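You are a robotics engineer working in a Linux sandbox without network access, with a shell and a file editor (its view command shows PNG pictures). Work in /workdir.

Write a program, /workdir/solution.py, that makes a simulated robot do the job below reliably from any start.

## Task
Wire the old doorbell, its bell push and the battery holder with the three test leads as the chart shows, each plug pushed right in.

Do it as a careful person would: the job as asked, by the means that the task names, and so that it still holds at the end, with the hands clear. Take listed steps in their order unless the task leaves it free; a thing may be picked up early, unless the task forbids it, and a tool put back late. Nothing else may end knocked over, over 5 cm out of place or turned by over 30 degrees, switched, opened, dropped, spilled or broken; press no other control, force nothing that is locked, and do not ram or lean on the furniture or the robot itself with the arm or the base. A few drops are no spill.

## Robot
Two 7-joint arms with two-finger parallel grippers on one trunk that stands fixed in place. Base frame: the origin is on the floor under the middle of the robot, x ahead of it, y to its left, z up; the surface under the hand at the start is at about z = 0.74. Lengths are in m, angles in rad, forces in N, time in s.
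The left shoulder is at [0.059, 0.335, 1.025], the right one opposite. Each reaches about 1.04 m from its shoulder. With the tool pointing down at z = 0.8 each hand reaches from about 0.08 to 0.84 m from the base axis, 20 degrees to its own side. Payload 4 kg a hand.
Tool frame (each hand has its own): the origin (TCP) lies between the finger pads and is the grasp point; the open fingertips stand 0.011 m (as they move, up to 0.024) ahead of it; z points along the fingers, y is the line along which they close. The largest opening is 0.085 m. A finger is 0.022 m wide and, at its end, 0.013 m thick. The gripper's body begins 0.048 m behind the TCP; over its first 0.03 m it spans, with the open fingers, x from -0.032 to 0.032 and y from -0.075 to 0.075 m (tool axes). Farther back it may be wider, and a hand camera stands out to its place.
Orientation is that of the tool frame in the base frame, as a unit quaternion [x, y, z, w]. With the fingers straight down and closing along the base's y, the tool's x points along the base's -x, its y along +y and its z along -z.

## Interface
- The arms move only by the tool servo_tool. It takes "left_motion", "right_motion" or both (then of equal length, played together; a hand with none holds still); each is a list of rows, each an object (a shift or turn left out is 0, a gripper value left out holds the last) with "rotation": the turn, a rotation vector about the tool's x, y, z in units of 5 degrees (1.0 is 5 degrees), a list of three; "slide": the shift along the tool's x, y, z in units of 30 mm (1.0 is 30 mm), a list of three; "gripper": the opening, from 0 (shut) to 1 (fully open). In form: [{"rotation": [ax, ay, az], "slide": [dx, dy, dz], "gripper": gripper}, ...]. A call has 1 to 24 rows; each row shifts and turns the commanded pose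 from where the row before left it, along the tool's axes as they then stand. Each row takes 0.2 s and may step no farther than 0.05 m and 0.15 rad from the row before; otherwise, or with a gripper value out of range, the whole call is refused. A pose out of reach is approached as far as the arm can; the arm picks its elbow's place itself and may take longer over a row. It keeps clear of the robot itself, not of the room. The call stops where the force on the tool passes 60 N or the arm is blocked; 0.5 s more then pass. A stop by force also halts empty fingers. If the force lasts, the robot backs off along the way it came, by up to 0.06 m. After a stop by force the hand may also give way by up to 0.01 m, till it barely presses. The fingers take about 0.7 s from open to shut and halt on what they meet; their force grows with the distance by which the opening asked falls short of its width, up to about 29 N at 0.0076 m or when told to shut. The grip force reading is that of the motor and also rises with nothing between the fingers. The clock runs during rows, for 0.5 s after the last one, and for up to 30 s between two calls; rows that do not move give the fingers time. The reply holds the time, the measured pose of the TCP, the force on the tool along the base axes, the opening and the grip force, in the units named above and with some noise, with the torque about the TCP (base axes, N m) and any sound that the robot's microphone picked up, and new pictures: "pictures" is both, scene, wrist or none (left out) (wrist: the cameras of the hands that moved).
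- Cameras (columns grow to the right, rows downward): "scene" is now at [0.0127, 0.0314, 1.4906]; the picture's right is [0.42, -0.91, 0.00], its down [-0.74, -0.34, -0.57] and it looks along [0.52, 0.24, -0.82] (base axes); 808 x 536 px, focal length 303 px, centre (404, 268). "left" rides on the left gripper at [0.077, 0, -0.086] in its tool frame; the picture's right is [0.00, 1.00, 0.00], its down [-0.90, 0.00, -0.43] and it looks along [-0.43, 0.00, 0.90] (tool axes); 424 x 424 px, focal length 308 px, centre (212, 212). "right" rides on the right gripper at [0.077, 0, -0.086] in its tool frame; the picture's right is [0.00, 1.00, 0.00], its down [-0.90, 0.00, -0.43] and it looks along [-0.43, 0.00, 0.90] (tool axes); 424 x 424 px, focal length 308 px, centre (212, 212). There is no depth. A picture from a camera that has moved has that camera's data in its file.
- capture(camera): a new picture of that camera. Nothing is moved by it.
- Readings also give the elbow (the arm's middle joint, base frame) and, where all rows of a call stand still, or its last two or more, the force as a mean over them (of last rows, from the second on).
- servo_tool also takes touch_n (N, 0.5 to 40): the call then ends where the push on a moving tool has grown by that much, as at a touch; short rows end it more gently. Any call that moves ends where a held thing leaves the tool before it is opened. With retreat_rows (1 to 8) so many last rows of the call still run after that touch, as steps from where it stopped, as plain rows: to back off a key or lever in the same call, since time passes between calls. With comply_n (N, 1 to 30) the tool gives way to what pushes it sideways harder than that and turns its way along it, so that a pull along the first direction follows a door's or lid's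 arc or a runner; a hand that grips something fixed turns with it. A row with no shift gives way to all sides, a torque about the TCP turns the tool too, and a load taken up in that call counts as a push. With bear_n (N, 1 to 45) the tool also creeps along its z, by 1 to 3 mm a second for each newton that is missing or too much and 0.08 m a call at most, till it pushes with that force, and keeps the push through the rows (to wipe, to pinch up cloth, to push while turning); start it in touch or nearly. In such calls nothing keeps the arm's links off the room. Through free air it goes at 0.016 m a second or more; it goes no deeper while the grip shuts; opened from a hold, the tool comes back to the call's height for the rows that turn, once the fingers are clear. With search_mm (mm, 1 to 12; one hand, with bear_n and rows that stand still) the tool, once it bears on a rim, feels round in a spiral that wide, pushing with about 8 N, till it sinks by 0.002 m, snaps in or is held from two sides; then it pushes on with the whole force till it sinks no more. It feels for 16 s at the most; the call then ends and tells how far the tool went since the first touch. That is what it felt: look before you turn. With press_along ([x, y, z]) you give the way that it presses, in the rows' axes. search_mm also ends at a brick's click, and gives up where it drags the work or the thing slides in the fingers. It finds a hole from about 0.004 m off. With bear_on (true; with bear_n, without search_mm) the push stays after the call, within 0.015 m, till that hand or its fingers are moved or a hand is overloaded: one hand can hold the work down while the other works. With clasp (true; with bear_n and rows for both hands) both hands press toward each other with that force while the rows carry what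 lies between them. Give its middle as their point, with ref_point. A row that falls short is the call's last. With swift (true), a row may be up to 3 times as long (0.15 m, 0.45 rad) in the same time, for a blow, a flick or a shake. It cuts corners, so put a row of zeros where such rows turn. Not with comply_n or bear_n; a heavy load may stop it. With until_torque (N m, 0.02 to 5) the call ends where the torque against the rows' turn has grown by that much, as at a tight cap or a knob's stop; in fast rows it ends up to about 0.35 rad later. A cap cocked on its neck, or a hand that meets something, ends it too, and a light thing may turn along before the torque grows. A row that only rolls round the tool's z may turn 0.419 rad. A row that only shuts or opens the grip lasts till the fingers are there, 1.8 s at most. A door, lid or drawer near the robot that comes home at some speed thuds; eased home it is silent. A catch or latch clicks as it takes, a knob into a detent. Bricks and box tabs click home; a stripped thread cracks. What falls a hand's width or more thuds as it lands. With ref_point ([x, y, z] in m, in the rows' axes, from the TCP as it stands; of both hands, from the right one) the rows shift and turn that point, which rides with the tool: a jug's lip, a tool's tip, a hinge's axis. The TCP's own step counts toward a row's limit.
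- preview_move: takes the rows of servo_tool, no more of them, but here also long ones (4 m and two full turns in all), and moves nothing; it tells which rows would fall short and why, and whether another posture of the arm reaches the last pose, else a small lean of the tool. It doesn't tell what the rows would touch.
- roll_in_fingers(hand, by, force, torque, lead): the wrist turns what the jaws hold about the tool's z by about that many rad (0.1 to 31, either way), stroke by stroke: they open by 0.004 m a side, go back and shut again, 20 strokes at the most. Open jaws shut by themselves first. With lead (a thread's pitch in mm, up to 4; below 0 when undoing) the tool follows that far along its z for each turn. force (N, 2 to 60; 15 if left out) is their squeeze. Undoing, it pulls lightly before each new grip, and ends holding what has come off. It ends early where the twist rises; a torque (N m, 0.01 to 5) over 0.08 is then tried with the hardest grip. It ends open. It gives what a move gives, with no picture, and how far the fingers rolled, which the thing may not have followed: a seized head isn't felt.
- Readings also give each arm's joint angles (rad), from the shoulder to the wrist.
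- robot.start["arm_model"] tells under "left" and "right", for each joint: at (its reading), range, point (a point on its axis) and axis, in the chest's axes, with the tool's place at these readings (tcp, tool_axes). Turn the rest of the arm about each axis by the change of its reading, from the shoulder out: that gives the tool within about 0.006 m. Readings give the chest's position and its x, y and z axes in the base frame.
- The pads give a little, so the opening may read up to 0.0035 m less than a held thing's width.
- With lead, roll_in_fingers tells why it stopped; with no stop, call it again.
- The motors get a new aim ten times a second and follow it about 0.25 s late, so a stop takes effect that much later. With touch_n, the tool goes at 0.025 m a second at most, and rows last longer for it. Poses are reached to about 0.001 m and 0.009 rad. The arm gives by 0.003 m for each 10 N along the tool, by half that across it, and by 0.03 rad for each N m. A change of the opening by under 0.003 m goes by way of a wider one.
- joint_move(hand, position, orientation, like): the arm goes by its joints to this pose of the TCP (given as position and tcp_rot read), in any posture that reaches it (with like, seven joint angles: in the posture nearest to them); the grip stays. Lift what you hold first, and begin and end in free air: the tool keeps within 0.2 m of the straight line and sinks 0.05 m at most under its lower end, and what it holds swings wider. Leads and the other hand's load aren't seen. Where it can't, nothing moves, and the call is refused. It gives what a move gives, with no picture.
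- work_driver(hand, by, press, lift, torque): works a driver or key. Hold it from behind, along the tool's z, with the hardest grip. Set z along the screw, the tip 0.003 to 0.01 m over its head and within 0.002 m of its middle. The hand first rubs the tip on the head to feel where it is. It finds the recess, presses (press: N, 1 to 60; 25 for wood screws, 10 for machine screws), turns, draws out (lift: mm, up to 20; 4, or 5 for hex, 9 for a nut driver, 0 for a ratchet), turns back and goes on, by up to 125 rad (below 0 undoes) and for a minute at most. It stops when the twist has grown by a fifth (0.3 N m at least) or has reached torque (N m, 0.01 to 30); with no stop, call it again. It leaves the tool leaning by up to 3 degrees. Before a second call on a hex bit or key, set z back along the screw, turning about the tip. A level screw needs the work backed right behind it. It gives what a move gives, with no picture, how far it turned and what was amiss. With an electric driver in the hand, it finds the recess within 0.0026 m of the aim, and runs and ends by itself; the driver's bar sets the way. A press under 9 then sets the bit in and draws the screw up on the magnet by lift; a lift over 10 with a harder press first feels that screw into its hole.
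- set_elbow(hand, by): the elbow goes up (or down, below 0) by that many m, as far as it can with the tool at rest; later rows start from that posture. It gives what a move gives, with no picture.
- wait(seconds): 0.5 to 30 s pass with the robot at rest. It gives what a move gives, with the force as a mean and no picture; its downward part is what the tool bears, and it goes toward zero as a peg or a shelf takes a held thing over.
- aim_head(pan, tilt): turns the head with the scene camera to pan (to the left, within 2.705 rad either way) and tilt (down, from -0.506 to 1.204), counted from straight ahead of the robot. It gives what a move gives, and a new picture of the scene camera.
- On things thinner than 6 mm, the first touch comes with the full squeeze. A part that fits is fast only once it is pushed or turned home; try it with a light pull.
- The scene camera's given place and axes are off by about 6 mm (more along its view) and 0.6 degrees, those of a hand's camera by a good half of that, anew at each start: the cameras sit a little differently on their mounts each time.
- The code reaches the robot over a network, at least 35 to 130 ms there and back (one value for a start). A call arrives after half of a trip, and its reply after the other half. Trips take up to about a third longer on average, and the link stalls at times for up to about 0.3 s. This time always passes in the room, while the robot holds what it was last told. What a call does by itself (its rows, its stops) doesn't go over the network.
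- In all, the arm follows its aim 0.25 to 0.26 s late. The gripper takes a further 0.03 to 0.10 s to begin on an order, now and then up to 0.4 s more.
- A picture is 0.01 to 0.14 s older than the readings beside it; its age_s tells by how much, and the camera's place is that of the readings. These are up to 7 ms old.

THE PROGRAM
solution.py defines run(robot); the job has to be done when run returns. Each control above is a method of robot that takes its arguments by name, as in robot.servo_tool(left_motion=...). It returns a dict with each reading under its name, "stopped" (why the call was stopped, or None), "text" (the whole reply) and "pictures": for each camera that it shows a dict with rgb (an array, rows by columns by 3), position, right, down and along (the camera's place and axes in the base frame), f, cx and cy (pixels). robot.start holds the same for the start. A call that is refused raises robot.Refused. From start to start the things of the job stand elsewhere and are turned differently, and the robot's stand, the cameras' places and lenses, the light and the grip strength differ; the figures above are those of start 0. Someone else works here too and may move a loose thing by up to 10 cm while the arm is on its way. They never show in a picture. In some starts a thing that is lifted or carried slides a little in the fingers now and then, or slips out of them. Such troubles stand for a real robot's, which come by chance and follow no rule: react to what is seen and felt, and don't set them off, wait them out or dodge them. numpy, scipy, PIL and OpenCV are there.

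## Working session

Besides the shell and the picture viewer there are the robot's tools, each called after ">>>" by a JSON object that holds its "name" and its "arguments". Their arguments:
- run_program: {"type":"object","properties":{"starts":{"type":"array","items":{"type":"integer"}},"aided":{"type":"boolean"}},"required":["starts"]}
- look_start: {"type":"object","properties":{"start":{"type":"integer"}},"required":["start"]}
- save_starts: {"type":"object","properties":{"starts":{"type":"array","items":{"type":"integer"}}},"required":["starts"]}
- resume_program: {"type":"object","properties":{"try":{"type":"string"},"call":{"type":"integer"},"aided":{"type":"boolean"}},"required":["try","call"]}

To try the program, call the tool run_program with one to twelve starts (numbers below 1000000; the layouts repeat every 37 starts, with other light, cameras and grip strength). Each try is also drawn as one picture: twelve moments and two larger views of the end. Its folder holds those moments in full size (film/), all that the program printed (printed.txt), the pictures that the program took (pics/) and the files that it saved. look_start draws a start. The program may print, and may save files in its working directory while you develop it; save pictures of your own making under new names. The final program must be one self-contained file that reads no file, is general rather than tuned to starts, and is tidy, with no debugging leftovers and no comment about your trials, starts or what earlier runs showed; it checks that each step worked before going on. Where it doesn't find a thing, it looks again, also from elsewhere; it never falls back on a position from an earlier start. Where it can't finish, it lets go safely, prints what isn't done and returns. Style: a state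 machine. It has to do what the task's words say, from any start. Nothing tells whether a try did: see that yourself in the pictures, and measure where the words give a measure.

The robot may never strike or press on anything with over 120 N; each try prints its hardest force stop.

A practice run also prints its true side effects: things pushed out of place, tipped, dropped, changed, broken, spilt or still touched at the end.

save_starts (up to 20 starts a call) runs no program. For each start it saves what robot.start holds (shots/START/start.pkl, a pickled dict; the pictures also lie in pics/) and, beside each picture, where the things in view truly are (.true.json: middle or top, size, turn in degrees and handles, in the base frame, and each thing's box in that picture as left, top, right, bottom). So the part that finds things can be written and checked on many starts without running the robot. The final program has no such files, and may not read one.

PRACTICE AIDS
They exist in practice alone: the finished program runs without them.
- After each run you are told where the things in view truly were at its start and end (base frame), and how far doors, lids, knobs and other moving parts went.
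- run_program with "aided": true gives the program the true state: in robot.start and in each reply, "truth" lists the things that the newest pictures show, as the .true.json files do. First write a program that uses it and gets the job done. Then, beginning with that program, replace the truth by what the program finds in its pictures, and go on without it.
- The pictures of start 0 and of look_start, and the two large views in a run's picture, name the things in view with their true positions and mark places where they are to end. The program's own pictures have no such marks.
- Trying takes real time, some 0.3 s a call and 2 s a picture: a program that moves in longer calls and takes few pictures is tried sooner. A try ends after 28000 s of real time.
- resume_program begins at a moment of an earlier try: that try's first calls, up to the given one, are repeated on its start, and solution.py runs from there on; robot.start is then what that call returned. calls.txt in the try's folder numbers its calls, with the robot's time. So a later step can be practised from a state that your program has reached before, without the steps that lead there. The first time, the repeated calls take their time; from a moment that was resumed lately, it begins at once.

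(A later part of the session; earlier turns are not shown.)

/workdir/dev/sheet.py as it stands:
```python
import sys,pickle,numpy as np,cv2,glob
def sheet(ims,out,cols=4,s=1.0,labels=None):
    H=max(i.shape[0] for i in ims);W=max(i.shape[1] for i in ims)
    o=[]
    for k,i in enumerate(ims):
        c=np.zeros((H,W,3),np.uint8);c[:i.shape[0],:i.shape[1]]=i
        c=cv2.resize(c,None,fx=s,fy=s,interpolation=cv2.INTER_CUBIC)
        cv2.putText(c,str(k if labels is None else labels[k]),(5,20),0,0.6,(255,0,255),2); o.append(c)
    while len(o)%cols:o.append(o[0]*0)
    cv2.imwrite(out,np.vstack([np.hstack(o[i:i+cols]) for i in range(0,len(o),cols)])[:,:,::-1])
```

View /workdir/view/a.png

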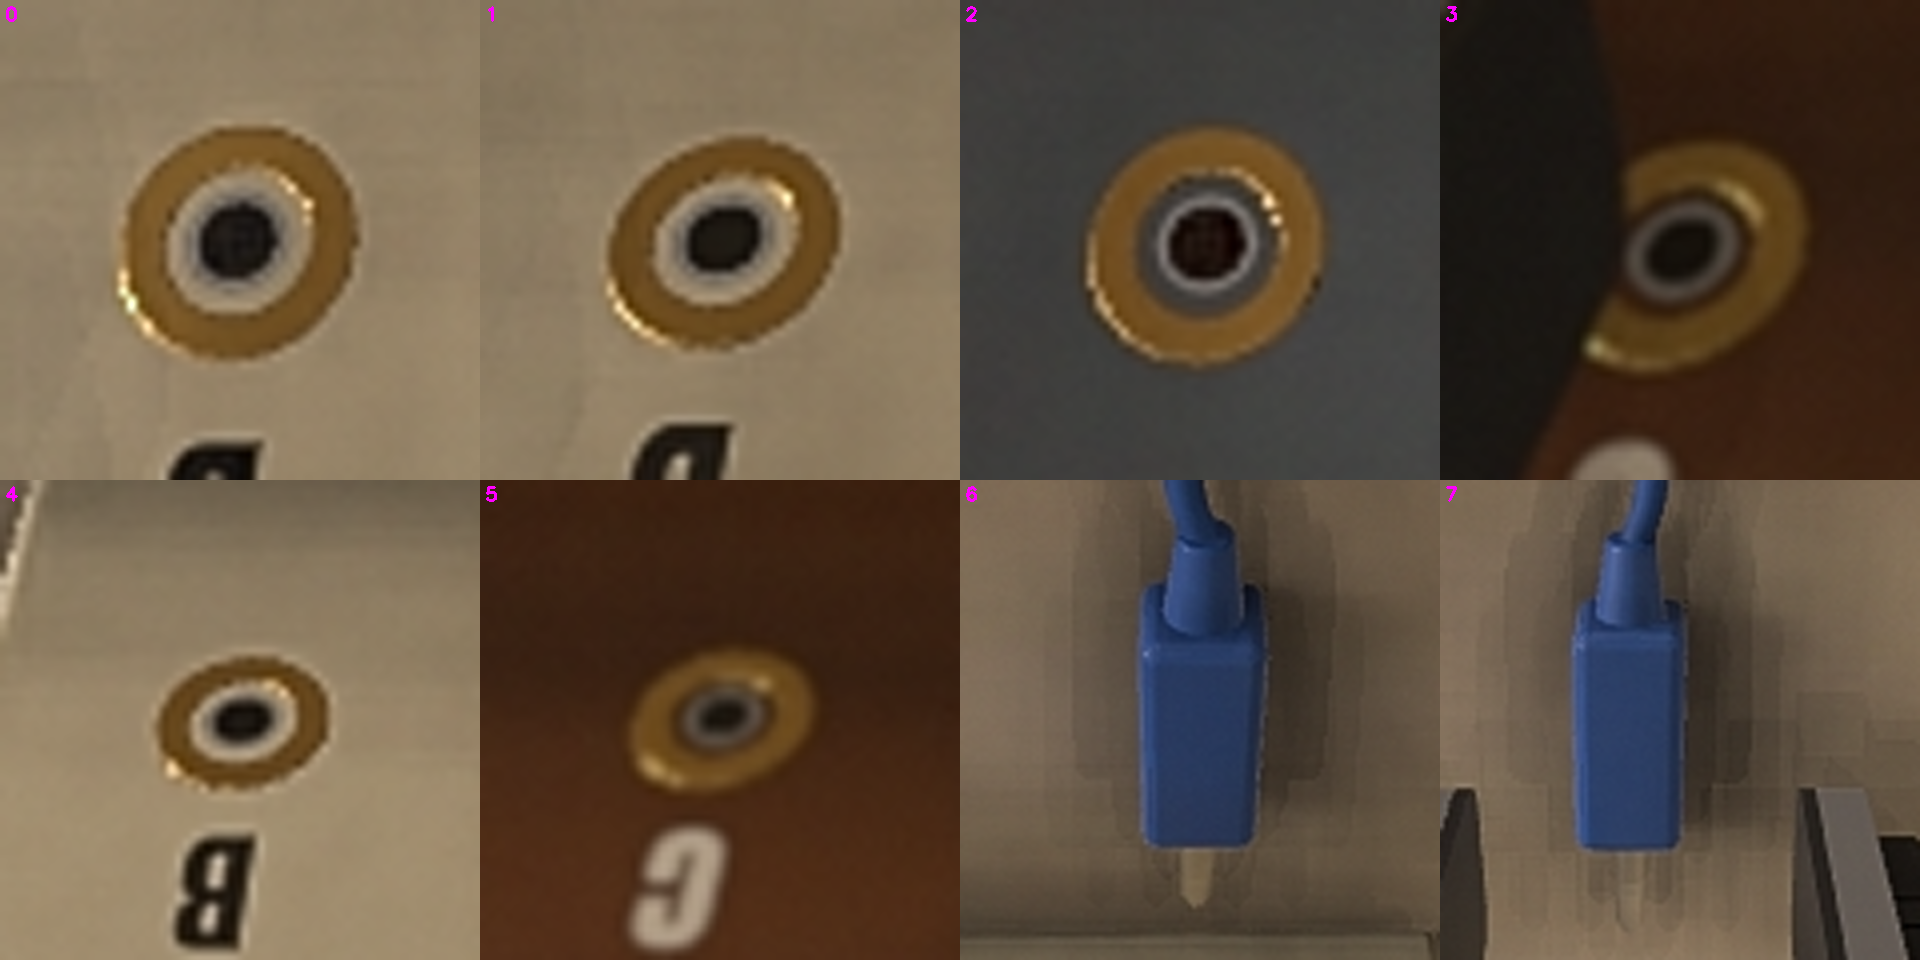

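```bash
cd /workdir; cat > dev/ba1.py <<'E'
import sys; sys.path.insert(0,'dev')
from sheet import *
from scipy.optimize import least_squares, minimize
from scipy.spatial.transform import Rotation as Rot
L=pickle.load(open('runs/004_start3/log.pkl','rb'))
def cam(pic,m=np.zeros(6)):
    R=np.array([pic['right'],pic['down'],pic['along']]).T
    u,_,vt=np.linalg.svd(R);R=u@vt
    return pic['position']+R@m[:3],R@Rot.from_rotvec(m[3:6]).as_matrix()
def proj(pic,P,m=np.zeros(6)):
    p,R=cam(pic,m);q=(P-p)@R
    return q[...,:2]/q[...,2:]*pic['f']+[pic['cx']-.5,pic['cy']-.5]
def back(pic,uv,axis,val,m=np.zeros(6)):
    p,R=cam(pic,m);r=R@np.r_[(np.array(uv)-[pic['cx']-.5,pic['cy']-.5])/pic['f'],1]
    return p+r*(val-p[axis])/r[axis]
g=np.arange(-40,41)*0.00025
A,B=np.meshgrid(g,g);rad=np.hypot(A,B);mk=rad<0.009;bins=(rad[mk]/0.00025).astype(int)
def ring(pic,uv):
    c=back(pic,uv,0,0.737)
    im=pic['rgb'].astype(np.float32)
    def cost(d):
        P=c+np.stack([0*A,A+d[0]/1000,B+d[1]/1000],-1);q=proj(pic,P).astype(np.float32)
        v=cv2.remap(im,q[...,0],q[...,1],cv2.INTER_CUBIC)[mk]
        mu=np.stack([np.bincount(bins,v[:,k])/np.maximum(1,np.bincount(bins)) for k in range(3)],1)
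        return np.abs(v-mu[bins]).mean()
    r=minimize(cost,[0,0],method='Nelder-Mead',options=dict(initial_simplex=[[0,0],[.7,0],[0,.7]],xatol=.01))
    return proj(pic,c+np.r_[0,r.x/1000])
s=424/483
obs=[(0,0,257,328),(0,1,187,328),(1,0,747-483,264),(1,1,657-483,264),(2,0,1235-966,337),(2,1,1115-966,337),(3,0,1717-1449,318),(3,1,1596-1449,318),
(4,2,205,815-483),(4,3,134,815-483),(5,2,682-483,745-483),(5,3,594-483,745-483),(5,1,906-483,744-483),(6,2,1148-966,814-483),(7,2,1625-1449,803-483),(8,2,136,1372-966),(8,1,346,1372-966),(10,0,1392-966,1367-966),(10,3,1022-966,1367-966)]
O=[(k,j,ring(L[k][2],(u*s,v*s))) for k,j,u,v in obs]
def res(x,nf=0):
    r=[proj(L[k][2],x[6+3*j:9+3*j],x[:6])-uv for k,j,uv in O]
    return np.r_[np.ravel(r),x[:3]/0.003*.1,x[3:6]/0.006*.1]
x0=np.r_[np.zeros(6),np.ravel([[.737,y,.775] for y in (.248,.191,.052,-.004)])]
r=least_squares(res,x0)
np.set_printoptions(suppress=True,precision=4)
print(r.x[:6],r.x[6:].reshape(-1,3)); print(np.round(r.fun[:-6].reshape(-1,2).T,2)); print(np.sqrt(np.diag(np.linalg.inv(r.jac.T@r.jac)))*.2*1000)
m=r.x[:6]
for k in range(11):
    l=L[k];R=Rot.from_quat(l[3]['left_tcp_rot']).as_matrix();p,Rc=cam(l[2])
    print(R.T@(p-l[3]['left_position']),R.T@Rc[:,2],R.T@Rc[:,0],l[2]['age_s'])
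# rectified views
pic=L[3][2];g1=np.arange(0,700)*0.0002
Y,Z=np.meshgrid(0.29-g1,0.84-g1[:550]);q=proj(pic,np.stack([0*Y+r.x[6],Y,Z],-1),m).astype(np.float32)
a=cv2.remap(pic['rgb'],q[...,0],q[...,1],cv2.INTER_CUBIC)
pic=L[9][2];Y,X=np.meshgrid(0.14-g1/2,0.71-g1[:550]*.6);
ims=[a]
for z in (0.754,0.747):
    Y,X=np.meshgrid(0.14-g1/2,0.715-np.arange(750)*.0001);q=proj(pic,np.stack([X,Y,0*Y+z],-1),m).astype(np.float32)
    ims.append(cv2.remap(pic['rgb'],q[...,0],q[...,1],cv2.INTER_CUBIC))
sheet(ims,'view/a.png',3,.9)
E
python3 dev/ba1.py
```

```text
[ 0.013   0.0001 -0.0016 -0.0073 -0.0031  0.003 ] [[0.7196 0.245  0.7748]
 [0.7203 0.1909 0.7744]
 [0.7208 0.0543 0.7744]
 [0.7201 0.0005 0.7745]]
[[ 0.01 -0.03 -0.29 -0.34 -0.19 -0.22  0.18  0.11 -0.73 -0.77  0.25  0.7
   0.44  0.73 -0.97  0.75  0.07  0.33 -0.09]
 [ 0.04  0.42 -0.03  0.32  0.11  0.19 -0.23 -0.47  0.13 -0.28  0.46 -0.46
   0.79 -0.13  0.26 -0.55 -1.14  0.08  0.61]]
[5.4622 0.5348 0.3555 1.3152 0.7337 0.6248 0.3951 5.4667 0.4725 0.3379
 5.4639 0.5082 0.3782 5.4733 0.5004 0.7309 5.4628 0.6515]
[ 0.0773 -0.0002 -0.0851] [-0.4303  0.0004  0.9027] [ 0.0002  1.     -0.0004] 0.088
[ 0.0776  0.0001 -0.0856] [-0.4303  0.0013  0.9027] [-0.0003  1.     -0.0016] 0.104
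[ 0.0775  0.0001 -0.0858] [-0.4295 -0.0006  0.903 ] [-0.0004  1.      0.0005] 0.1
[ 0.0776 -0.     -0.0859] [-0.4301  0.0009  0.9028] [-0.0002  1.     -0.0012] 0.093
[ 0.0771 -0.0003 -0.0854] [-0.4307 -0.0007  0.9025] [-0.0001  1.      0.0007] 0.119
[ 0.0777 -0.0001 -0.0858] [-0.4303 -0.0023  0.9027] [0.0032 1.     0.004 ] 0.101
[ 0.0776 -0.0003 -0.0857] [-0.4297  0.0013  0.903 ] [ 0.0015  1.     -0.0007] 0.117
[ 0.0775  0.     -0.0857] [-0.4303  0.0016  0.9027] [ 0.0015  1.     -0.0011] 0.117
[ 0.0772 -0.0002 -0.0859] [-0.4313  0.0007  0.9022] [ 0.001   1.     -0.0003] 0.102
[ 0.0774  0.0001 -0.0855] [-0.4315 -0.0005  0.9021] [0.0001 1.     0.0006] 0.09
[ 0.0774 -0.0002 -0.0854] [-0.4307 -0.0004  0.9025] [0.0003 1.     0.0005] 0.116
```

View /workdir/view/a.png

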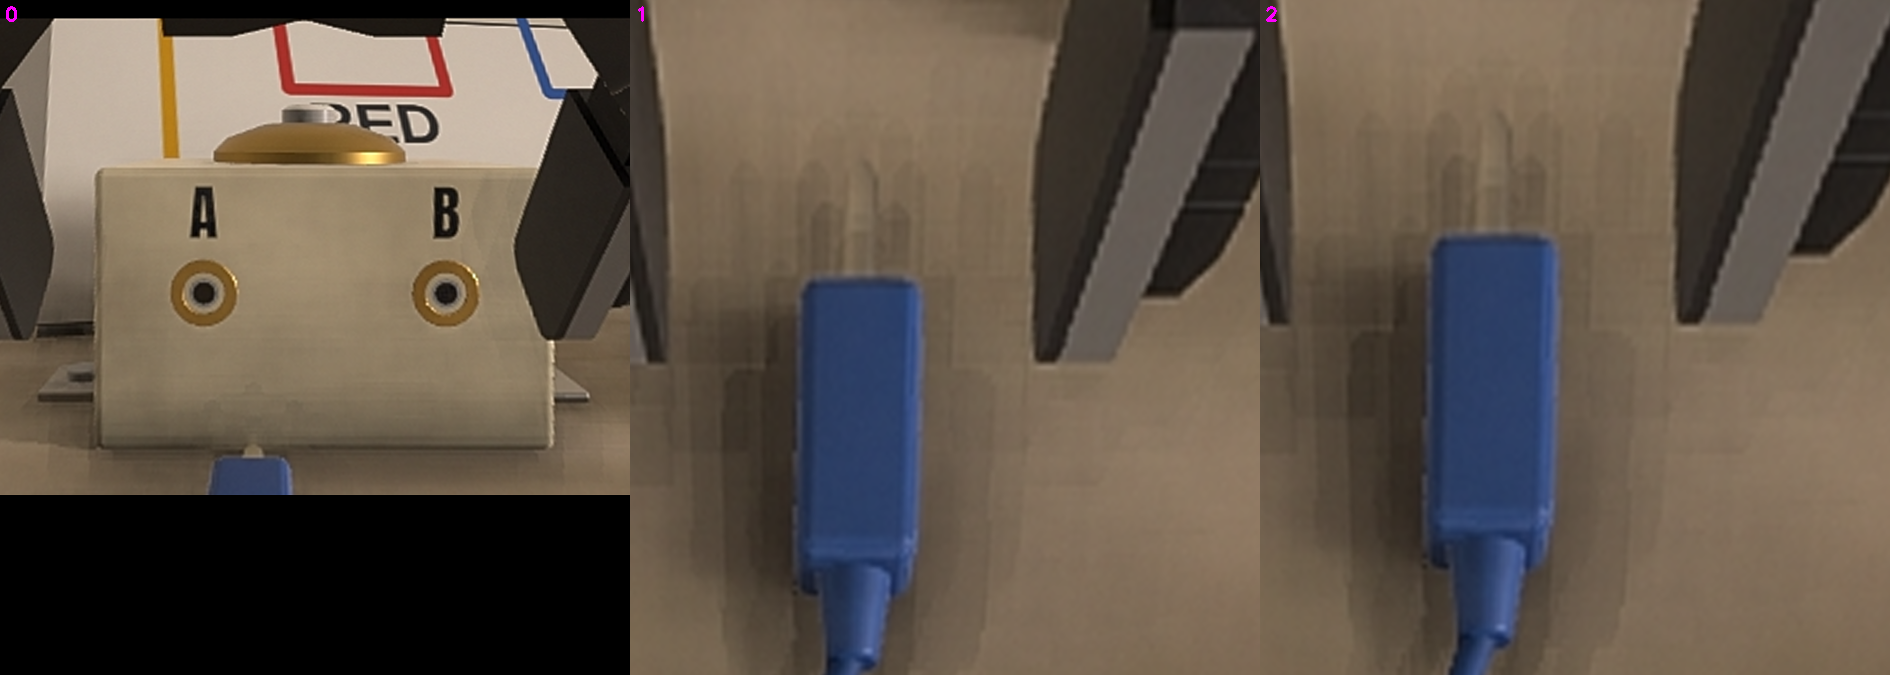

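```bash
cd /workdir; cat > dev/lib0.py <<'E'
import time, pickle
import numpy as np, cv2
from scipy.spatial.transform import Rotation as Rot
np.set_printoptions(suppress=True,precision=4)
DOWN=np.diag([-1.,1,-1])
def tool_rot(yaw,tilt=0.):
    return Rot.from_euler('z',yaw).as_matrix()@Rot.from_euler('y',-tilt).as_matrix()@DOWN
class R0:
    def __init__(s,robot):
        s.r=robot; s.last=dict(robot.start); s.n=0; s.log=[]
        s.cmd={h:s.pose(h) for h in ('left','right')}
    def upd(s,rep):
        s.last.update({k:v for k,v in rep.items() if k!='pictures'}); return rep
    def pose(s,h):
        return np.array(s.last[h+'_position']),Rot.from_quat(s.last[h+'_tcp_rot']).as_matrix()
    def rows(s,p0,R0_,p1,R1,step=0.04,turn=0.13,grip=None):
        rv=Rot.from_matrix(R0_.T@R1).as_rotvec()
        n=max(1,int(np.ceil(max(np.linalg.norm(p1-p0)/step,np.linalg.norm(rv)/turn))))
        out=[];R=R0_
        for i in range(n):
            row={'rotation':(rv/n/np.radians(5)).tolist(),'slide':(R.T@(p1-p0)/n/0.03).tolist()}
            if grip is not None: row['gripper']=grip
            out.append(row); R=R@Rot.from_rotvec(rv/n).as_matrix()
        return out
    def show(s,h,tag=''):
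        p,R=s.cmd[h];p1,R1=s.pose(h);rep=s.last
        print(tag,h,np.round(p1,4),'err',np.round((p1-p)*1000,1),np.round(Rot.from_matrix(R1@R.T).as_rotvec(),3),rep['stopped'],rep['clock'],rep[h+'_ft_force'],rep[h+'_opening'],rep[h+'_gripper_force'],rep[h+'_joint angles'][6])
    def move(s,h,p,R=None,step=0.04,grip=None,still=0,meas=False,**kw):
        p0,R0_=s.pose(h) if meas else s.cmd[h]
        if R is None: R=R0_
        rows=s.rows(p0,R0_,np.array(p,float),R,step,grip=grip)+[{}]*still
        for i in range(0,len(rows),24):
            rep=s.upd(s.r.servo_tool(**{h+'_motion':rows[i:i+24]},**kw))
        s.cmd[h]=(np.array(p,float),R)
        s.show(h,'move')
        return rep
    def wait(s,h,t=0.5):
        s.upd(s.r.wait(seconds=t)); s.show(h,'wait')
    def cap(s,cam,tag=''):
        rep=s.upd(s.r.capture(camera=cam)); pic=rep['pictures'][cam]
        s.log.append((tag,cam,pic,dict(s.last)))
        return pic
    def save(s):
        pickle.dump(s.log,open('log.pkl','wb'))
E
cat > dev/m1.py <<'E'
def run(robot):
    r=R0(robot)
    r.move('right',[0.42,-0.35,1.05])
    h='left'
    r.move(h,[0.62,0.22,0.9]); r.wait(h); r.wait(h); r.wait(h,2)
    p,R=r.cmd[h]
    rep=robot.preview_move(left_motion=r.rows(p,R,p+[0.3,0,0],tool_rot(-1.2),step=1,turn=.4)); print(rep)
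    rep=robot.preview_move(left_motion=r.rows(p,R,p+[0.03,0,0],tool_rot(1.2),step=1,turn=.4)); print(rep)
    for (x,y,z,yaw,tilt) in [(0.64,0.22,0.88,0,10),(0.66,0.19,0.84,45,20),(0.66,0.24,0.84,-25,20),(0.67,0.22,0.80,0,30),(0.62,0.13,0.9,0,20),(0.66,0.00,0.84,45,20),(0.66,0.06,0.84,-35,20),(0.67,0.03,0.80,0,30)]:
        r.move(h,[x,y,z],tool_rot(np.radians(yaw),np.radians(tilt))); r.wait(h); r.wait(h)
        r.cap(h)
    r.move(h,[0.6,0.1,0.9],tool_rot(0,0))
    for d in (0.0005,0.0005,0.0005,0.0005,0.002,-0.0005,-0.0005,-0.0005,-0.002):
        r.move(h,r.cmd[h][0]+[0,d,d])
    print(r.last['text'])
    r.save()
E
cat dev/lib0.py dev/m1.py > solution.py
```

```text
(no output)
```

>>> {"name": "run_program", "arguments": {"starts": [3]}}

```text
start 3: the program ran to its end; ended at 49 s after 49 calls; force stops 0; side effects: none; picture: runs/005_start3/film.png
truly, at the start (base frame, m): red test lead middle [0.553, -0.039, 0.743]; red test plug middle [0.627, 0.033, 0.747], turned -84.0 degrees; red test plug middle [0.663, -0.08, 0.747], turned -82.0 degrees; blue test lead middle [0.588, 0.168, 0.743]; blue test plug middle [0.682, 0.226, 0.747], turned -91.0 degrees; blue test plug middle [0.679, 0.106, 0.747], turned -91.0 degrees; yellow test lead middle [0.529, 0.111, 0.742]; yellow test plug middle [0.688, 0.343, 0.747], turned -93.0 degrees; yellow test plug middle [0.658, -0.139, 0.747], turned -97.0 degrees
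truly, at the end (base frame, m): red test lead middle [0.553, -0.039, 0.743]; red test plug middle [0.627, 0.033, 0.747], turned -84.0 degrees; red test plug middle [0.663, -0.08, 0.747], turned -82.0 degrees; blue test lead middle [0.588, 0.168, 0.743]; blue test plug middle [0.682, 0.226, 0.747], turned -91.0 degrees; blue test plug middle [0.679, 0.106, 0.747], turned -91.0 degrees; yellow test lead middle [0.529, 0.111, 0.742]; yellow test plug middle [0.688, 0.343, 0.747], turned -93.0 degrees; yellow test plug middle [0.658, -0.139, 0.747], turned -97.0 degrees; wiring chart middle [0.948, 0.117, 0.873], turned -78.0 degrees
it left [0.6601 0.059  0.84  ] err [ 0.1 -1.   0. ] [0.002 0.001 0.003] None 36.1 [-0.7, 0.6, -0.3] 0.0851 0.0 2.923
move left [0.6699 0.0306 0.802 ] err [-0.1  0.6  2. ] [ 0.002  0.002 -0.001] None 37.9 [-0.1, -0.5, -0.2] 0.0851 0.0 1.976
wait left [0.6698 0.0306 0.8019] err [-0.2  0.6  1.9] [ 0.002  0.002 -0.001] None 39.0 [-0.1, 0.6, -0.1] 0.0851 0.0 1.977
wait left [0.6698 0.0306 0.8019] err [-0.2  0.6  1.9] [ 0.002  0.002 -0.001] None 40.0 [0.9, -0.2, 0.4] 0.0851 0.0 1.977
move left [0.6002 0.0994 0.9035] err [ 0.2 -0.6  3.5] [ 0.    -0.004  0.004] None 41.8 [0.3, 0.6, 1.5] 0.0851 0.0 2.527
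move left [0.6008 0.1004 0.902 ] err [ 0.8 -0.1  1.5] [ 0.    -0.002  0.004] None 42.5 [-0.2, 0.0, -1.5] 0.0851 0.1 2.529
move left [0.6007 0.1003 0.9023] err [ 0.7 -0.7  1.3] [ 0.    -0.002  0.004] None 43.3 [0.7, -0.4, 0.4] 0.0851 0.1 2.529
move left [0.6005 0.1012 0.9024] err [ 0.5 -0.3  0.9] [ 0.    -0.002  0.004] None 44.0 [0.5, -0.5, 0.3] 0.0851 0.1 2.529
move left [0.6007 0.1023 0.9026] err [0.7 0.3 0.6] [ 0.    -0.002  0.004] None 44.8 [1.1, 0.2, -0.6] 0.0851 0.1 2.531
move left [0.6013 0.1045 0.9049] err [1.3 0.5 0.9] [ 0.    -0.002  0.004] None 45.5 [0.3, -0.5, 0.0] 0.0851 0.1 2.536
move left [0.6004 0.1029 0.9036] err [ 0.4 -0.6  0.1] [ 0.    -0.002  0.004] None 46.3 [0.5, -0.9, 0.1] 0.0851 0.0 2.532
move left [0.6004 0.103  0.9038] err [ 0.4 -0.   0.8] [ 0.    -0.002  0.004] None 47.0 [0.2, -0.5, -0.6] 0.0851 0.1 2.532
move left [0.5994 0.1028 0.902 ] err [-0.6  0.3 -0.5] [ 0.    -0.002  0.004] None 47.8 [-0.3, -0.8, 0.4] 0.0851 0.0 2.531
move left [0.6004 0.101  0.9004] err [ 0.4  0.5 -0.1] [0.    0.    0.004] None 48.6 [-0.1, -0.3, -0.3] 0.0851 0.1 2.529
clock: 48.6
left_position: [0.6004, 0.101, 0.9004]
left_tcp_rot: [-0.002, 1.0, 0.0, 0.0]
left_ft_force: [-0.1, -0.3, -0.3]
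left_wrist_torque: [0.0, -0.06, 0.0]
left_opening: 0.0851
left_gripper_force: 0.1
left_joint angles: [0.197, 0.819, -0.424, 1.161, 0.326, 1.225, 2.529]
left_elbow: [0.361, 0.274, 1.3137]
right_position: [0.419, -0.35, 1.0461]
right_tcp_rot: [0.0, 1.0, 0.001, 0.001]
right_ft_force: [0.0, -0.3, -0.4]
right_wrist_torque: [0.02, 0.01, -0.01]
right_opening: 0.0852
right_gripper_force: 0.1
right_joint angles: [-0.92, 0.291, -1.105, 1.688, 0.267, 1.326, 2.908]
right_elbow: [0.1222, -0.425, 1.4308]
left joints allow a turn about the tool's z of: [0.698, -6.283]
chest position: [0.0, 0.0, 1.0248]
chest axes: [[1.0, 0.0, 0.0], [0.0, 1.0, 0.0], [0.0, 0.0, 1.0]]
head pan, tilt: [0.138, 0.88]
```

```bash
cd /workdir; cut -c1-1800 runs/005_start3/printed.txt | head -42;  python3 - <<'E'
import sys; sys.path.insert(0,'dev')
from sheet import *
L=pickle.load(open('runs/005_start3/log.pkl','rb'))
sheet([l[2]['rgb'] for l in L],'view/a.png',4,1)
E
```

```text
move right [ 0.4181 -0.3503  1.046 ] err [-1.9 -0.3 -4. ] [0.004 0.002 0.   ] None 1.4 [0.0, 0.1, 0.0] 0.0852 0.1 2.915
move left [0.6202 0.2203 0.9026] err [0.2 0.3 2.6] [0.    0.004 0.   ] None 3.1 [-0.3, -0.9, 0.3] 0.0851 0.1 2.765
wait left [0.6197 0.2204 0.9023] err [-0.3  0.4  2.3] [0. 0. 0.] None 4.2 [-0.1, -0.1, 0.2] 0.0851 0.1 2.763
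wait left [0.6197 0.2204 0.9024] err [-0.3  0.4  2.4] [0. 0. 0.] None 5.2 [0.9, -0.3, -0.2] 0.0851 0.1 2.763
wait left [0.6197 0.2204 0.9024] err [-0.3  0.4  2.4] [0. 0. 0.] None 7.8 [0.0, 0.0, 0.0] 0.0851 0.1 2.763
{'stopped': None, 'text': 'left hand would fall short: row 2, 3 (row 2: joint 7 at its end (1 is at the shoulder); short by 0.094 m and 0.367 rad; no clear posture reaches the last pose from here)', 'left hand would fall short': 'row 2, 3 (row 2: joint 7 at its end (1 is at the shoulder); short by 0.094 m and 0.367 rad; no clear posture reaches the last pose from here)', 'pictures': {}}
{'stopped': None, 'text': 'every row is in reach', 'every row is in reach': '', 'pictures': {}}
move left [0.6396 0.2183 0.8817] err [-0.4 -1.7  1.7] [0.004 0.004 0.   ] None 8.9 [-0.1, 0.0, 0.4] 0.0851 0.1 2.688
wait left [0.6397 0.2184 0.8817] err [-0.3 -1.6  1.7] [0.002 0.002 0.   ] None 9.9 [-0.4, 0.2, -0.3] 0.0851 0.1 2.688
wait left [0.6397 0.2184 0.8816] err [-0.3 -1.6  1.6] [0.002 0.002 0.   ] None 11.0 [0.0, -0.2, -1.0] 0.0851 0.1 2.688
move left [0.6595 0.1916 0.84  ] err [-0.5  1.6  0. ] [0.002 0.002 0.003] None 13.0 [-0.4, -0.8, 0.2] 0.0851 0.1 1.763
wait left [0.6591 0.1911 0.8404] err [-0.9  1.1  0.4] [ 0.001  0.001 -0.001] None 14.1 [0.0, 0.2, -0.4] 0.0851 0.0 1.765
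wait left [0.6591 0.1911 0.8403] err [-0.9  1.1  0.3] [ 0.001  0.001 -0.001] None 15.1 [-0.2, -0.3, -1.4] 0.0851 0.0 1.765
move left [0.6599 0.2398 0.8406] err [-0.1 -0.2  0.6] [-0.001 -0.003 -0.002] None 17.7 [0.9, -0.3, -0.6] 0.0851 0.0 2.969
wait left [0.6599 0.2403 0.8403] err [-0.1  0.3  0.3] [-0.001 -0.     0.002] None 18.8 [0.0, 0.0, 0.2] 0.0851 0.0 2.967
wait left [0.6599 0.2403 0.8403] err [-0.1  0.3  0.3] [-0.001 -0.     0.002] None 19.8 [0.0, 0.6, 0.7] 0.0851 0.1 2.967
move left [0.6684 0.2212 0.7999] err [-1.6  1.2 -0.1] [-0.003  0.004 -0.003] None 21.3 [-0.1, 0.6, 0.4] 0.0851 0.1 2.238
wait left [0.6687 0.2207 0.8003] err [-1.3  0.7  0.3] [-0.001  0.002 -0.004] None 22.3 [0.0, 0.0, 0.0] 0.0851 0.0 2.238
wait left [0.6686 0.2207 0.8002] err [-1.4  0.7  0.2] [-0.001  0.002 -0.004] None 23.4 [0.2, -0.1, 0.0] 0.0851 0.1 2.238
move left [0.6199 0.1308 0.9001] err [-0.1  0.8  0.1] [ 0.004 -0.003  0.001] None 24.8 [-0.1, 0.6, -0.7] 0.0851 0.0 2.353
wait left [0.62   0.1304 0.9002] err [0.  0.4 0.2] [ 0.002 -0.003  0.   ] None 25.9 [0.5, 0.3, 0.2] 0.0851 0.1 2.356
wait left [0.62   0.1304 0.9002] err [0.  0.4 0.2] [ 0.002 -0.003  0.   ] None 26.9 [-0.5, -0.5, 0.3] 0.0851 0.0 2.356
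move left [0.6618 0.001  0.839 ] err [ 1.8  1.  -1. ] [-0.001  0.     0.003] None 28.9 [-0.7, 0.4, -0.5] 0.0851 0.0 1.583
wait left [0.6615 0.0009 0.8391] err [ 1.5  0.9 -0.9] [-0.003 -0.    -0.   ] None 30.0 [0.0, -0.1, 0.2] 0.0851 0.1 1.585
wait left [0.6615 0.0009 0.8391] err [ 1.5  0.9 -0.9] [-0.003 -0.    -0.   ] None 31.0 [0.2, -0.6, -0.1] 0.0851 0.0 1.585
move left [0.6599 0.059  0.8398] err [-0.1 -1.  -0.2] [0.003 0.    0.   ] None 34.0 [0.2, -0.6, 0.7] 0.0851 0.1 2.925
wait left [0.6601 0.0589 0.8401] err [ 0.1 -1.1  0.1] [0.002 0.001 0.003] None 35.1 [-0.5, 0.4, 0.1] 0.0851 0.1 2.923
wait left [0.6601 0.059  0.84  ] err [ 0.1 -1.   0. ] [0.002 0.001 0.003] None 36.1 [-0.7, 0.6, -0.3] 0.0851 0.0 2.923
move left [0.6699 0.0306 0.802 ] err [-0.1  0.6  2. ] [ 0.002  0.002 -0.001] None 37.9 [-0.1, -0.5, -0.2] 0.0851 0.0 1.976
wait left [0.6698 0.0306 0.8019] err [-0.2  0.6  1.9] [ 0.002  0.002 -0.001] None 39.0 [-0.1, 0.6, -0.1] 0.0851 0.0 1.977
wait left [0.6698 0.0306 0.8019] err [-0.2  0.6  1.9] [ 0.002  0.002 -0.001] None 40.0 [0.9, -0.2, 0.4] 0.0851 0.0 1.977
move left [0.6002 0.0994 0.9035] err [ 0.2 -0.6  3.5] [ 0.    -0.004  0.004] None 41.8 [0.3, 0.6, 1.5] 0.0851 0.0 2.527
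move left [0.6008 0.1004 0.902 ] err [ 0.8 -0.1  1.5] [ 0.    -0.002  0.004] None 42.5 [-0.2, 0.0, -1.5] 0.0851 0.1 2.529
move left [0.6007 0.1003 0.9023] err [ 0.7 -0.7  1.3] [ 0.    -0.002  0.004] None 43.3 [0.7, -0.4, 0.4] 0.0851 0.1 2.529
move left [0.6005 0.1012 0.9024] err [ 0.5 -0.3  0.9] [ 0.    -0.002  0.004] None 44.0 [0.5, -0.5, 0.3] 0.0851 0.1 2.529
move left [0.6007 0.1023 0.9026] err [0.7 0.3 0.6] [ 0.    -0.002  0.004] None 44.8 [1.1, 0.2, -0.6] 0.0851 0.1 2.531
move left [0.6013 0.1045 0.9049] err [1.3 0.5 0.9] [ 0.    -0.002  0.004] None 45.5 [0.3, -0.5, 0.0] 0.0851 0.1 2.536
move left [0.6004 0.1029 0.9036] err [ 0.4 -0.6  0.1] [ 0.    -0.002  0.004] None 46.3 [0.5, -0.9, 0.1] 0.0851 0.0 2.532
move left [0.6004 0.103  0.9038] err [ 0.4 -0.   0.8] [ 0.    -0.002  0.004] None 47.0 [0.2, -0.5, -0.6] 0.0851 0.1 2.532
move left [0.5994 0.1028 0.902 ] err [-0.6  0.3 -0.5] [ 0.    -0.002  0.004] None 47.8 [-0.3, -0.8, 0.4] 0.0851 0.0 2.531
move left [0.6004 0.101  0.9004] err [ 0.4  0.5 -0.1] [0.    0.    0.004] None 48.6 [-0.1, -0.3, -0.3] 0.0851 0.1 2.529
clock: 48.6
```

View /workdir/view/a.png

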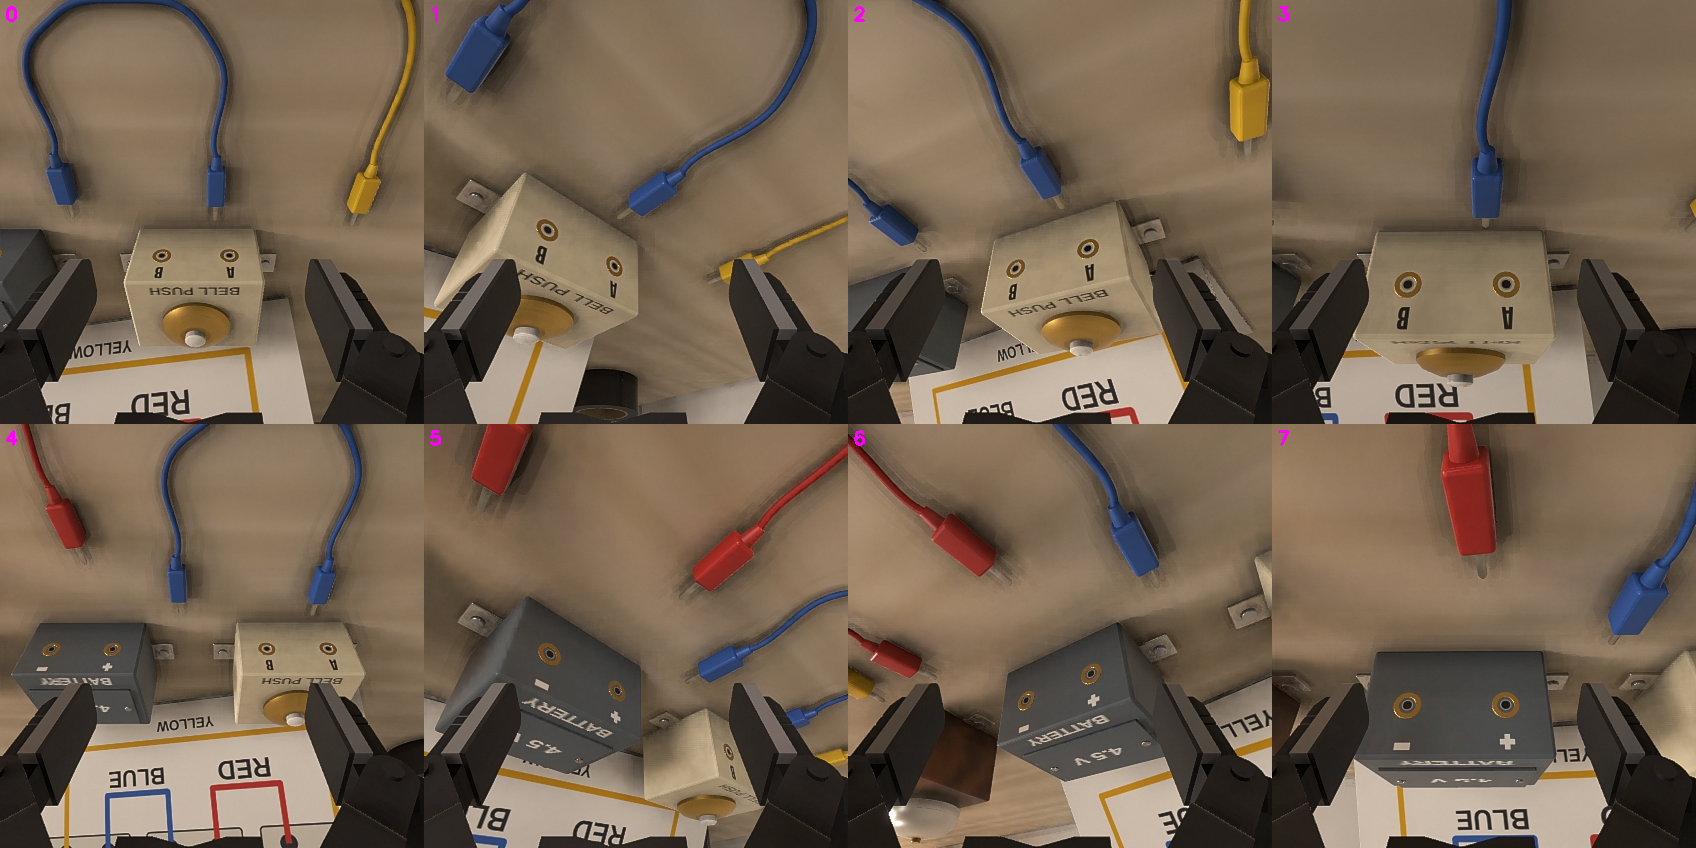

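```bash
cd /workdir; python3 - <<'E'
src=open('dev/ba1.py').read()
head=src[:src.index('s=424/483')].replace('004_start3','005_start3').replace('0.737','0.722')
exec(head)
obs=[(0,0,229,255),(0,1,162,255),(1,0,614-424,266),(1,1,547-424,230),(2,0,1087-848,248),(2,1,1015-848,269),(3,0,1506-1272,284),(3,1,1408-1272,284),
(4,0,327,649-424),(4,1,266,649-424),(4,2,112,649-424),(4,3,51,649-424),(5,2,617-424,690-424),(5,3,549-424,654-424),(6,2,1091-848,673-424),(6,3,1026-848,701-424),(7,2,1505-1272,705-424),(7,3,1407-1272,705-424)]
O=[(k,j,ring(L[k][2],(u,v))) for k,j,u,v in obs]
np.set_printoptions(suppress=True,precision=4,linewidth=150)
for mode in (0,1,2):
  def pr(pic,P,x):
    q=proj(pic,P,x[:6]);c=np.array([211.5,211.5]);d=(q-c)/pic['f']
    if mode>=1: d=d*(1+x[-1])
    if mode>=2: d=d*(1+x[-2]*(d@d))
    return c+d*pic['f']
  def res(x,nf=0):
    r=[pr(L[k][2],x[6+3*j:9+3*j],x)-uv for k,j,uv in O]
    return np.r_[np.ravel(r),x[:3]/0.003*.1,x[3:6]/0.006*.1,x[-2:]*.1]
  x0=np.r_[np.zeros(6),np.ravel([[.737,y,.775] for y in (.248,.191,.052,-.004)]),0,0]
  r=least_squares(res,x0)
  print(r.x[:6],r.x[-2:],'\n',r.x[6:-2].reshape(-1,3)); print(np.round(r.fun[:-8].reshape(-1,2).T,2)); print(np.sqrt(np.diag(np.linalg.inv(r.jac.T@r.jac)))*.2*1000)
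for k in range(8):
    l=L[k];R=Rot.from_quat(l[3]['left_tcp_rot']).as_matrix();p,Rc=cam(l[2])
    print(R.T@(p-l[3]['left_position']),R.T@Rc[:,2],R.T@Rc[:,0],l[2]['age_s'])
E
```

```text
[ 0.0053  0.0007 -0.0028 -0.0046 -0.0042  0.0029] [0. 0.] 
 [[ 0.7195  0.2372  0.7754]
 [ 0.7195  0.1832  0.7753]
 [ 0.7193  0.047   0.7756]
 [ 0.7193 -0.007   0.7755]]
[[ 0.09  0.08  0.01 -0.02 -0.04 -0.08 -0.03  0.   -0.01 -0.05 -0.06 -0.06  0.06  0.04  0.1   0.11 -0.05 -0.07]
 [-0.03 -0.04  0.05  0.1   0.04 -0.01 -0.07 -0.06  0.05  0.03 -0.01  0.02 -0.08 -0.01  0.02 -0.06  0.03  0.03]]
[   0.2046    0.7872    0.6107    1.3694    0.8081    1.0085    0.1738    0.1412    0.7881    0.1508    0.1435    0.7938    0.1515    0.1406
    0.7974    0.1553    0.157     0.7998 2000.     2000.    ]
[ 0.0053  0.0007 -0.0024 -0.0043 -0.0041  0.0029] [ 0.     -0.0015] 
 [[ 0.7195  0.2372  0.7753]
 [ 0.7195  0.1832  0.7753]
 [ 0.7192  0.047   0.7755]
 [ 0.7193 -0.007   0.7755]]
[[ 0.08  0.1   0.01 -0.03 -0.04 -0.07 -0.01 -0.01 -0.04 -0.04 -0.07 -0.04  0.05  0.04  0.1   0.11 -0.03 -0.09]
 [-0.03 -0.04  0.05  0.09  0.03 -0.01 -0.06 -0.06  0.05  0.04 -0.    0.02 -0.08 -0.01  0.01 -0.07  0.04  0.04]]
[   0.2234    0.7967    1.4369    1.6671    0.9017    1.0102    0.1838    0.1418    0.7978    0.1534    0.1599    0.807     0.1532    0.1427
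    0.8108    0.163     0.1762    0.8097 2000.        4.8657]
[ 0.0053  0.0008 -0.0026 -0.0044 -0.004   0.0029] [-0.0046  0.    ] 
 [[ 0.7195  0.2372  0.7754]
 [ 0.7195  0.1832  0.7753]
 [ 0.7192  0.047   0.7756]
 [ 0.7193 -0.007   0.7755]]
[[ 0.08  0.06  0.01 -0.03 -0.04 -0.09 -0.01  0.01 -0.04 -0.03 -0.1   0.01  0.05  0.04  0.12  0.08 -0.03 -0.09]
 [-0.03 -0.03  0.06  0.09  0.03 -0.   -0.05 -0.07  0.04  0.03 -0.01  0.01 -0.07 -0.02  0.01 -0.05  0.03  0.04]]
[0.2275 0.8    1.5452 1.674  0.9253 1.0159 0.1844 0.1422 0.8099 0.1537 0.1604 0.8176 0.1532 0.1427 0.8197 0.1652 0.1787 0.8246 9.8939 5.8787]
[ 0.0774 -0.     -0.0854] [-0.4309  0.0012  0.9024] [ 0.0015  1.     -0.0007] 0.095
[ 0.0771 -0.0001 -0.0858] [-0.4309  0.0014  0.9024] [ 0.0015  1.     -0.0008] 0.109
[ 0.0773 -0.0001 -0.0854] [-0.432   0.0004  0.9019] [ 0.0001  1.     -0.0004] 0.098
[ 0.0769 -0.0001 -0.0857] [-0.43    0.0005  0.9028] [ 0.0001  1.     -0.0005] 0.115
[ 0.0772  0.     -0.0858] [-0.4292 -0.0003  0.9032] [0.001  1.     0.0008] 0.108
[ 0.077   0.0001 -0.0855] [-0.4306  0.0007  0.9026] [ 0.0004  1.     -0.0006] 0.089
[ 0.0773 -0.0004 -0.0855] [-0.4307 -0.0005  0.9025] [-0.0003  1.      0.0004] 0.093
[ 0.0773 -0.0001 -0.0856] [-0.4308  0.0006  0.9024] [-0.0001  1.     -0.0007] 0.105
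```

```bash
cd /workdir; cat > dev/m1.py <<'E'
def run(robot):
    r=R0(robot)
    r.move('right',[0.42,-0.35,1.05])
    h='left'
    tilt=np.radians(15)
    def goto(p,R=None,**kw):
        r.move(h,p,R,still=2,**kw)
        e=np.array(p)-r.pose(h)[0]
    def pick(c,yaw):
        R=tool_rot(yaw,tilt);d=np.array([np.cos(yaw),np.sin(yaw),0])
        tip=np.array([c[0],c[1],0.7445])-d*0.0105
        p=tip-R[:,2]*0.024
        goto(p+[0,0,0.06],R,grip=0.35); r.cap(h)
        goto(p+[0,0,0.012],R); r.cap(h)
        r.move(h,p,R,step=0.004,still=2); r.cap(h)
        r.move(h,p,R,grip=0,still=3); r.cap(h)
        pm,Rm=r.pose(h)
        return Rm.T@(np.array([c[0],c[1],0.747])+d*0.0245-pm)
    tipT=pick((0.679,0.106),np.radians(-1))
    print('tip in tool',tipT)
    goto(r.cmd[h][0]+[-0.02,0,0.04]); r.cap(h)
    R=tool_rot(0,tilt)
    S=np.array([0.7193,-0.143,0.775])
    p=S-R@tipT
    goto(p+[-0.04,0,0.01],R); r.cap(h); r.cap('scene')
    goto(p+[-0.005,0,0],R); r.cap(h)
    for k in range(14):
        r.move(h,p+[-0.003+0.002*k,0,0],R,still=3)
        if k in (2,6,10,13): r.cap(h)
    r.move(h,r.cmd[h][0]+[-0.004,0,0],still=3)
    r.move(h,r.cmd[h][0]+[-0.002,0,0],still=3)
    r.move(h,r.cmd[h][0],grip=0.3,still=3); r.cap(h)
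    goto(r.cmd[h][0]+[-0.02,0,0.06]); r.cap(h)
    goto([0.55,0.0,0.95]); r.cap(h)
    goto([0.45,0.35,1.0]); r.cap('scene')
    r.save()
E
cat dev/lib0.py dev/m1.py > solution.py
```

```text
(no output)
```

>>> {"name": "run_program", "arguments": {"starts": [3]}}

```text
start 3: the program ran to its end; ended at 46 s after 44 calls; force stops 0; side effects: none; picture: runs/006_start3/film.png
truly, at the start (base frame, m): red test lead middle [0.553, -0.039, 0.743]; red test plug middle [0.627, 0.033, 0.747], turned -84.0 degrees; red test plug middle [0.663, -0.08, 0.747], turned -82.0 degrees; blue test lead middle [0.588, 0.168, 0.743]; blue test plug middle [0.682, 0.226, 0.747], turned -91.0 degrees; blue test plug middle [0.679, 0.106, 0.747], turned -91.0 degrees; yellow test lead middle [0.529, 0.111, 0.742]; yellow test plug middle [0.688, 0.343, 0.747], turned -93.0 degrees; yellow test plug middle [0.658, -0.139, 0.747], turned -97.0 degrees
truly, at the end (base frame, m): red test lead middle [0.553, -0.039, 0.743]; red test plug middle [0.627, 0.033, 0.747], turned -82.0 degrees; red test plug middle [0.663, -0.08, 0.747], turned -82.0 degrees; blue test lead middle [0.591, -0.073, 0.755]; blue test plug middle [0.613, 0.067, 0.748], turned -35.0 degrees; blue test plug middle [0.708, -0.143, 0.776], turned -90.0 degrees; yellow test lead middle [0.529, 0.111, 0.742]; yellow test plug middle [0.688, 0.343, 0.747], turned -93.0 degrees; yellow test plug middle [0.658, -0.139, 0.747], turned -97.0 degrees
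ve left [ 0.6739 -0.1399  0.7941] err [-0.7  2.5 -1.1] [-0.002 -0.001  0.002] None 15.4 [-0.6, -0.6, -1.0] 0.0139 40.6 2.304
move left [ 0.6761 -0.1412  0.7946] err [-0.5  1.2 -0.6] [-0.002 -0.001  0.002] None 16.7 [1.2, 0.6, -0.3] 0.0139 40.7 2.313
move left [ 0.6786 -0.1412  0.7948] err [ 0.   1.2 -0.4] [-0.004 -0.001  0.001] None 18.1 [-1.8, -0.8, -0.6] 0.0139 41.2 2.323
move left [ 0.6811 -0.1425  0.7946] err [ 0.5 -0.1 -0.6] [-0.006 -0.001 -0.001] None 19.5 [-1.5, -1.9, -0.2] 0.0139 41.3 2.334
move left [ 0.6821 -0.1427  0.7944] err [-0.5 -0.3 -0.8] [-0.004  0.001 -0.001] None 20.9 [-1.6, -2.8, 1.3] 0.0139 40.6 2.339
move left [ 0.6834 -0.1427  0.7945] err [-1.2 -0.3 -0.7] [-0.006  0.001 -0.001] None 22.2 [-2.3, -2.1, -0.1] 0.0139 41.0 2.344
move left [ 0.6843 -0.143   0.7946] err [-2.3 -0.6 -0.6] [-0.004  0.003  0.001] None 23.6 [-4.8, -1.4, 0.8] 0.0139 41.3 2.349
move left [ 0.6866 -0.1428  0.7949] err [-2.  -0.4 -0.3] [-0.004  0.005 -0.001] None 25.0 [-3.7, -1.0, 0.1] 0.0139 40.6 2.361
move left [ 0.6885 -0.1432  0.795 ] err [-2.1 -0.8 -0.2] [-0.003  0.005  0.004] None 26.3 [-4.9, 0.3, 1.1] 0.0139 40.3 2.37
move left [ 0.6886 -0.1431  0.7951] err [-4.  -0.7 -0.1] [-0.002  0.009  0.002] None 27.7 [-5.7, -1.3, 1.2] 0.0139 40.6 2.375
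move left [ 0.6891 -0.143   0.7951] err [-5.5 -0.6 -0.1] [-0.002  0.011  0.002] None 29.1 [-9.7, 0.0, 2.4] 0.0139 41.2 2.382
move left [ 0.6899 -0.1431  0.7952] err [-6.7 -0.7  0. ] [0.    0.013 0.   ] None 30.5 [-11.0, 1.5, 2.6] 0.0139 40.4 2.393
move left [ 0.6905 -0.1429  0.7952] err [-8.1 -0.5  0. ] [0.    0.015 0.   ] None 31.8 [-12.7, 1.0, 3.4] 0.0139 41.2 2.403
move left [ 0.6914 -0.1432  0.7954] err [-9.2 -0.8  0.2] [0.004 0.017 0.003] None 33.2 [-14.4, 2.7, 2.0] 0.0139 40.3 2.426
move left [ 0.6914 -0.143   0.7952] err [-5.2 -0.6  0. ] [-0.002  0.011 -0.   ] None 34.6 [-5.3, -0.5, 1.4] 0.0139 40.6 2.396
move left [ 0.6913 -0.143   0.7951] err [-3.3 -0.6 -0.1] [-0.004  0.009 -0.001] None 35.9 [-4.3, -1.5, 1.8] 0.0139 40.5 2.391
move left [ 0.6915 -0.1427  0.7955] err [-3.1 -0.3  0.3] [-0.007  0.013 -0.005] None 38.3 [0.0, -0.9, 0.3] 0.0261 0.1 2.402
move left [ 0.6762 -0.1434  0.8543] err [ 1.6 -1.  -0.9] [-0.003 -0.001  0.004] None 39.8 [-0.5, -0.2, 0.0] 0.0261 0.1 2.363
move left [ 0.5523 -0.0013  0.946 ] err [ 2.3 -1.3 -4. ] [-0.003 -0.001  0.004] None 42.1 [0.3, 0.0, -0.5] 0.0261 0.1 2.227
move left [0.4484 0.3485 1.0013] err [-1.6 -1.5  1.3] [-0.003  0.001  0.004] None 45.7 [-0.7, -0.3, 0.1] 0.0261 0.1 3.067
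```

```bash
cd /workdir; cut -c1-200 runs/006_start3/printed.txt | head -12;  python3 - <<'E'
import sys; sys.path.insert(0,'dev')
from sheet import *
L=pickle.load(open('runs/006_start3/log.pkl','rb'))
sheet([l[2]['rgb'] if l[1]!='scene' else cv2.resize(l[2]['rgb'][120:332,310:522],(424,424)) for l in L],'view/a.png',4,1.1)
E
```

```text
move right [ 0.4181 -0.3503  1.046 ] err [-1.9 -0.3 -4. ] [0.004 0.002 0.   ] None 1.4 [0.0, 0.1, 0.0] 0.0852 0.1 2.915
move left [0.6648 0.1094 0.8278] err [2.5 3.1 0.1] [-0.002  0.005  0.005] None 3.9 [-0.3, -0.7, 0.1] 0.0297 0.0 2.454
move left [0.6623 0.1065 0.7798] err [0.  0.2 0.1] [-0.002  0.005  0.003] None 5.3 [-0.1, 0.2, 0.3] 0.0297 0.1 2.428
move left [0.6619 0.1067 0.7672] err [-0.4  0.4 -0.5] [-0.002  0.005  0.005] None 7.2 [0.3, 0.3, -0.2] 0.0297 0.1 2.417
move left [0.6619 0.1067 0.7674] err [-0.4  0.4 -0.3] [-0.002  0.005  0.005] None 8.8 [0.6, -0.6, -0.2] 0.0139 40.9 2.417
tip in tool [-0.0351 -0.0006  0.0303]
move left [0.6405 0.1069 0.8089] err [-1.8  0.6  1.2] [-0.002  0.003  0.005] None 10.2 [-0.6, 0.3, -0.1] 0.0139 41.0 2.407
move left [ 0.637  -0.1391  0.8047] err [-0.6  3.3 -0.5] [-0.001  0.001 -0.006] None 12.6 [-0.1, -0.8, 0.0] 0.0139 40.5 2.22
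move left [ 0.6729 -0.139   0.794 ] err [ 0.3  3.4 -1.2] [-0.002 -0.001  0.002] None 14.0 [0.1, 1.1, -0.1] 0.0139 40.7 2.3
move left [ 0.6739 -0.1399  0.7941] err [-0.7  2.5 -1.1] [-0.002 -0.001  0.002] None 15.4 [-0.6, -0.6, -1.0] 0.0139 40.6 2.304
move left [ 0.6761 -0.1412  0.7946] err [-0.5  1.2 -0.6] [-0.002 -0.001  0.002] None 16.7 [1.2, 0.6, -0.3] 0.0139 40.7 2.313
move left [ 0.6786 -0.1412  0.7948] err [ 0.   1.2 -0.4] [-0.004 -0.001  0.001] None 18.1 [-1.8, -0.8, -0.6] 0.0139 41.2 2.323
```

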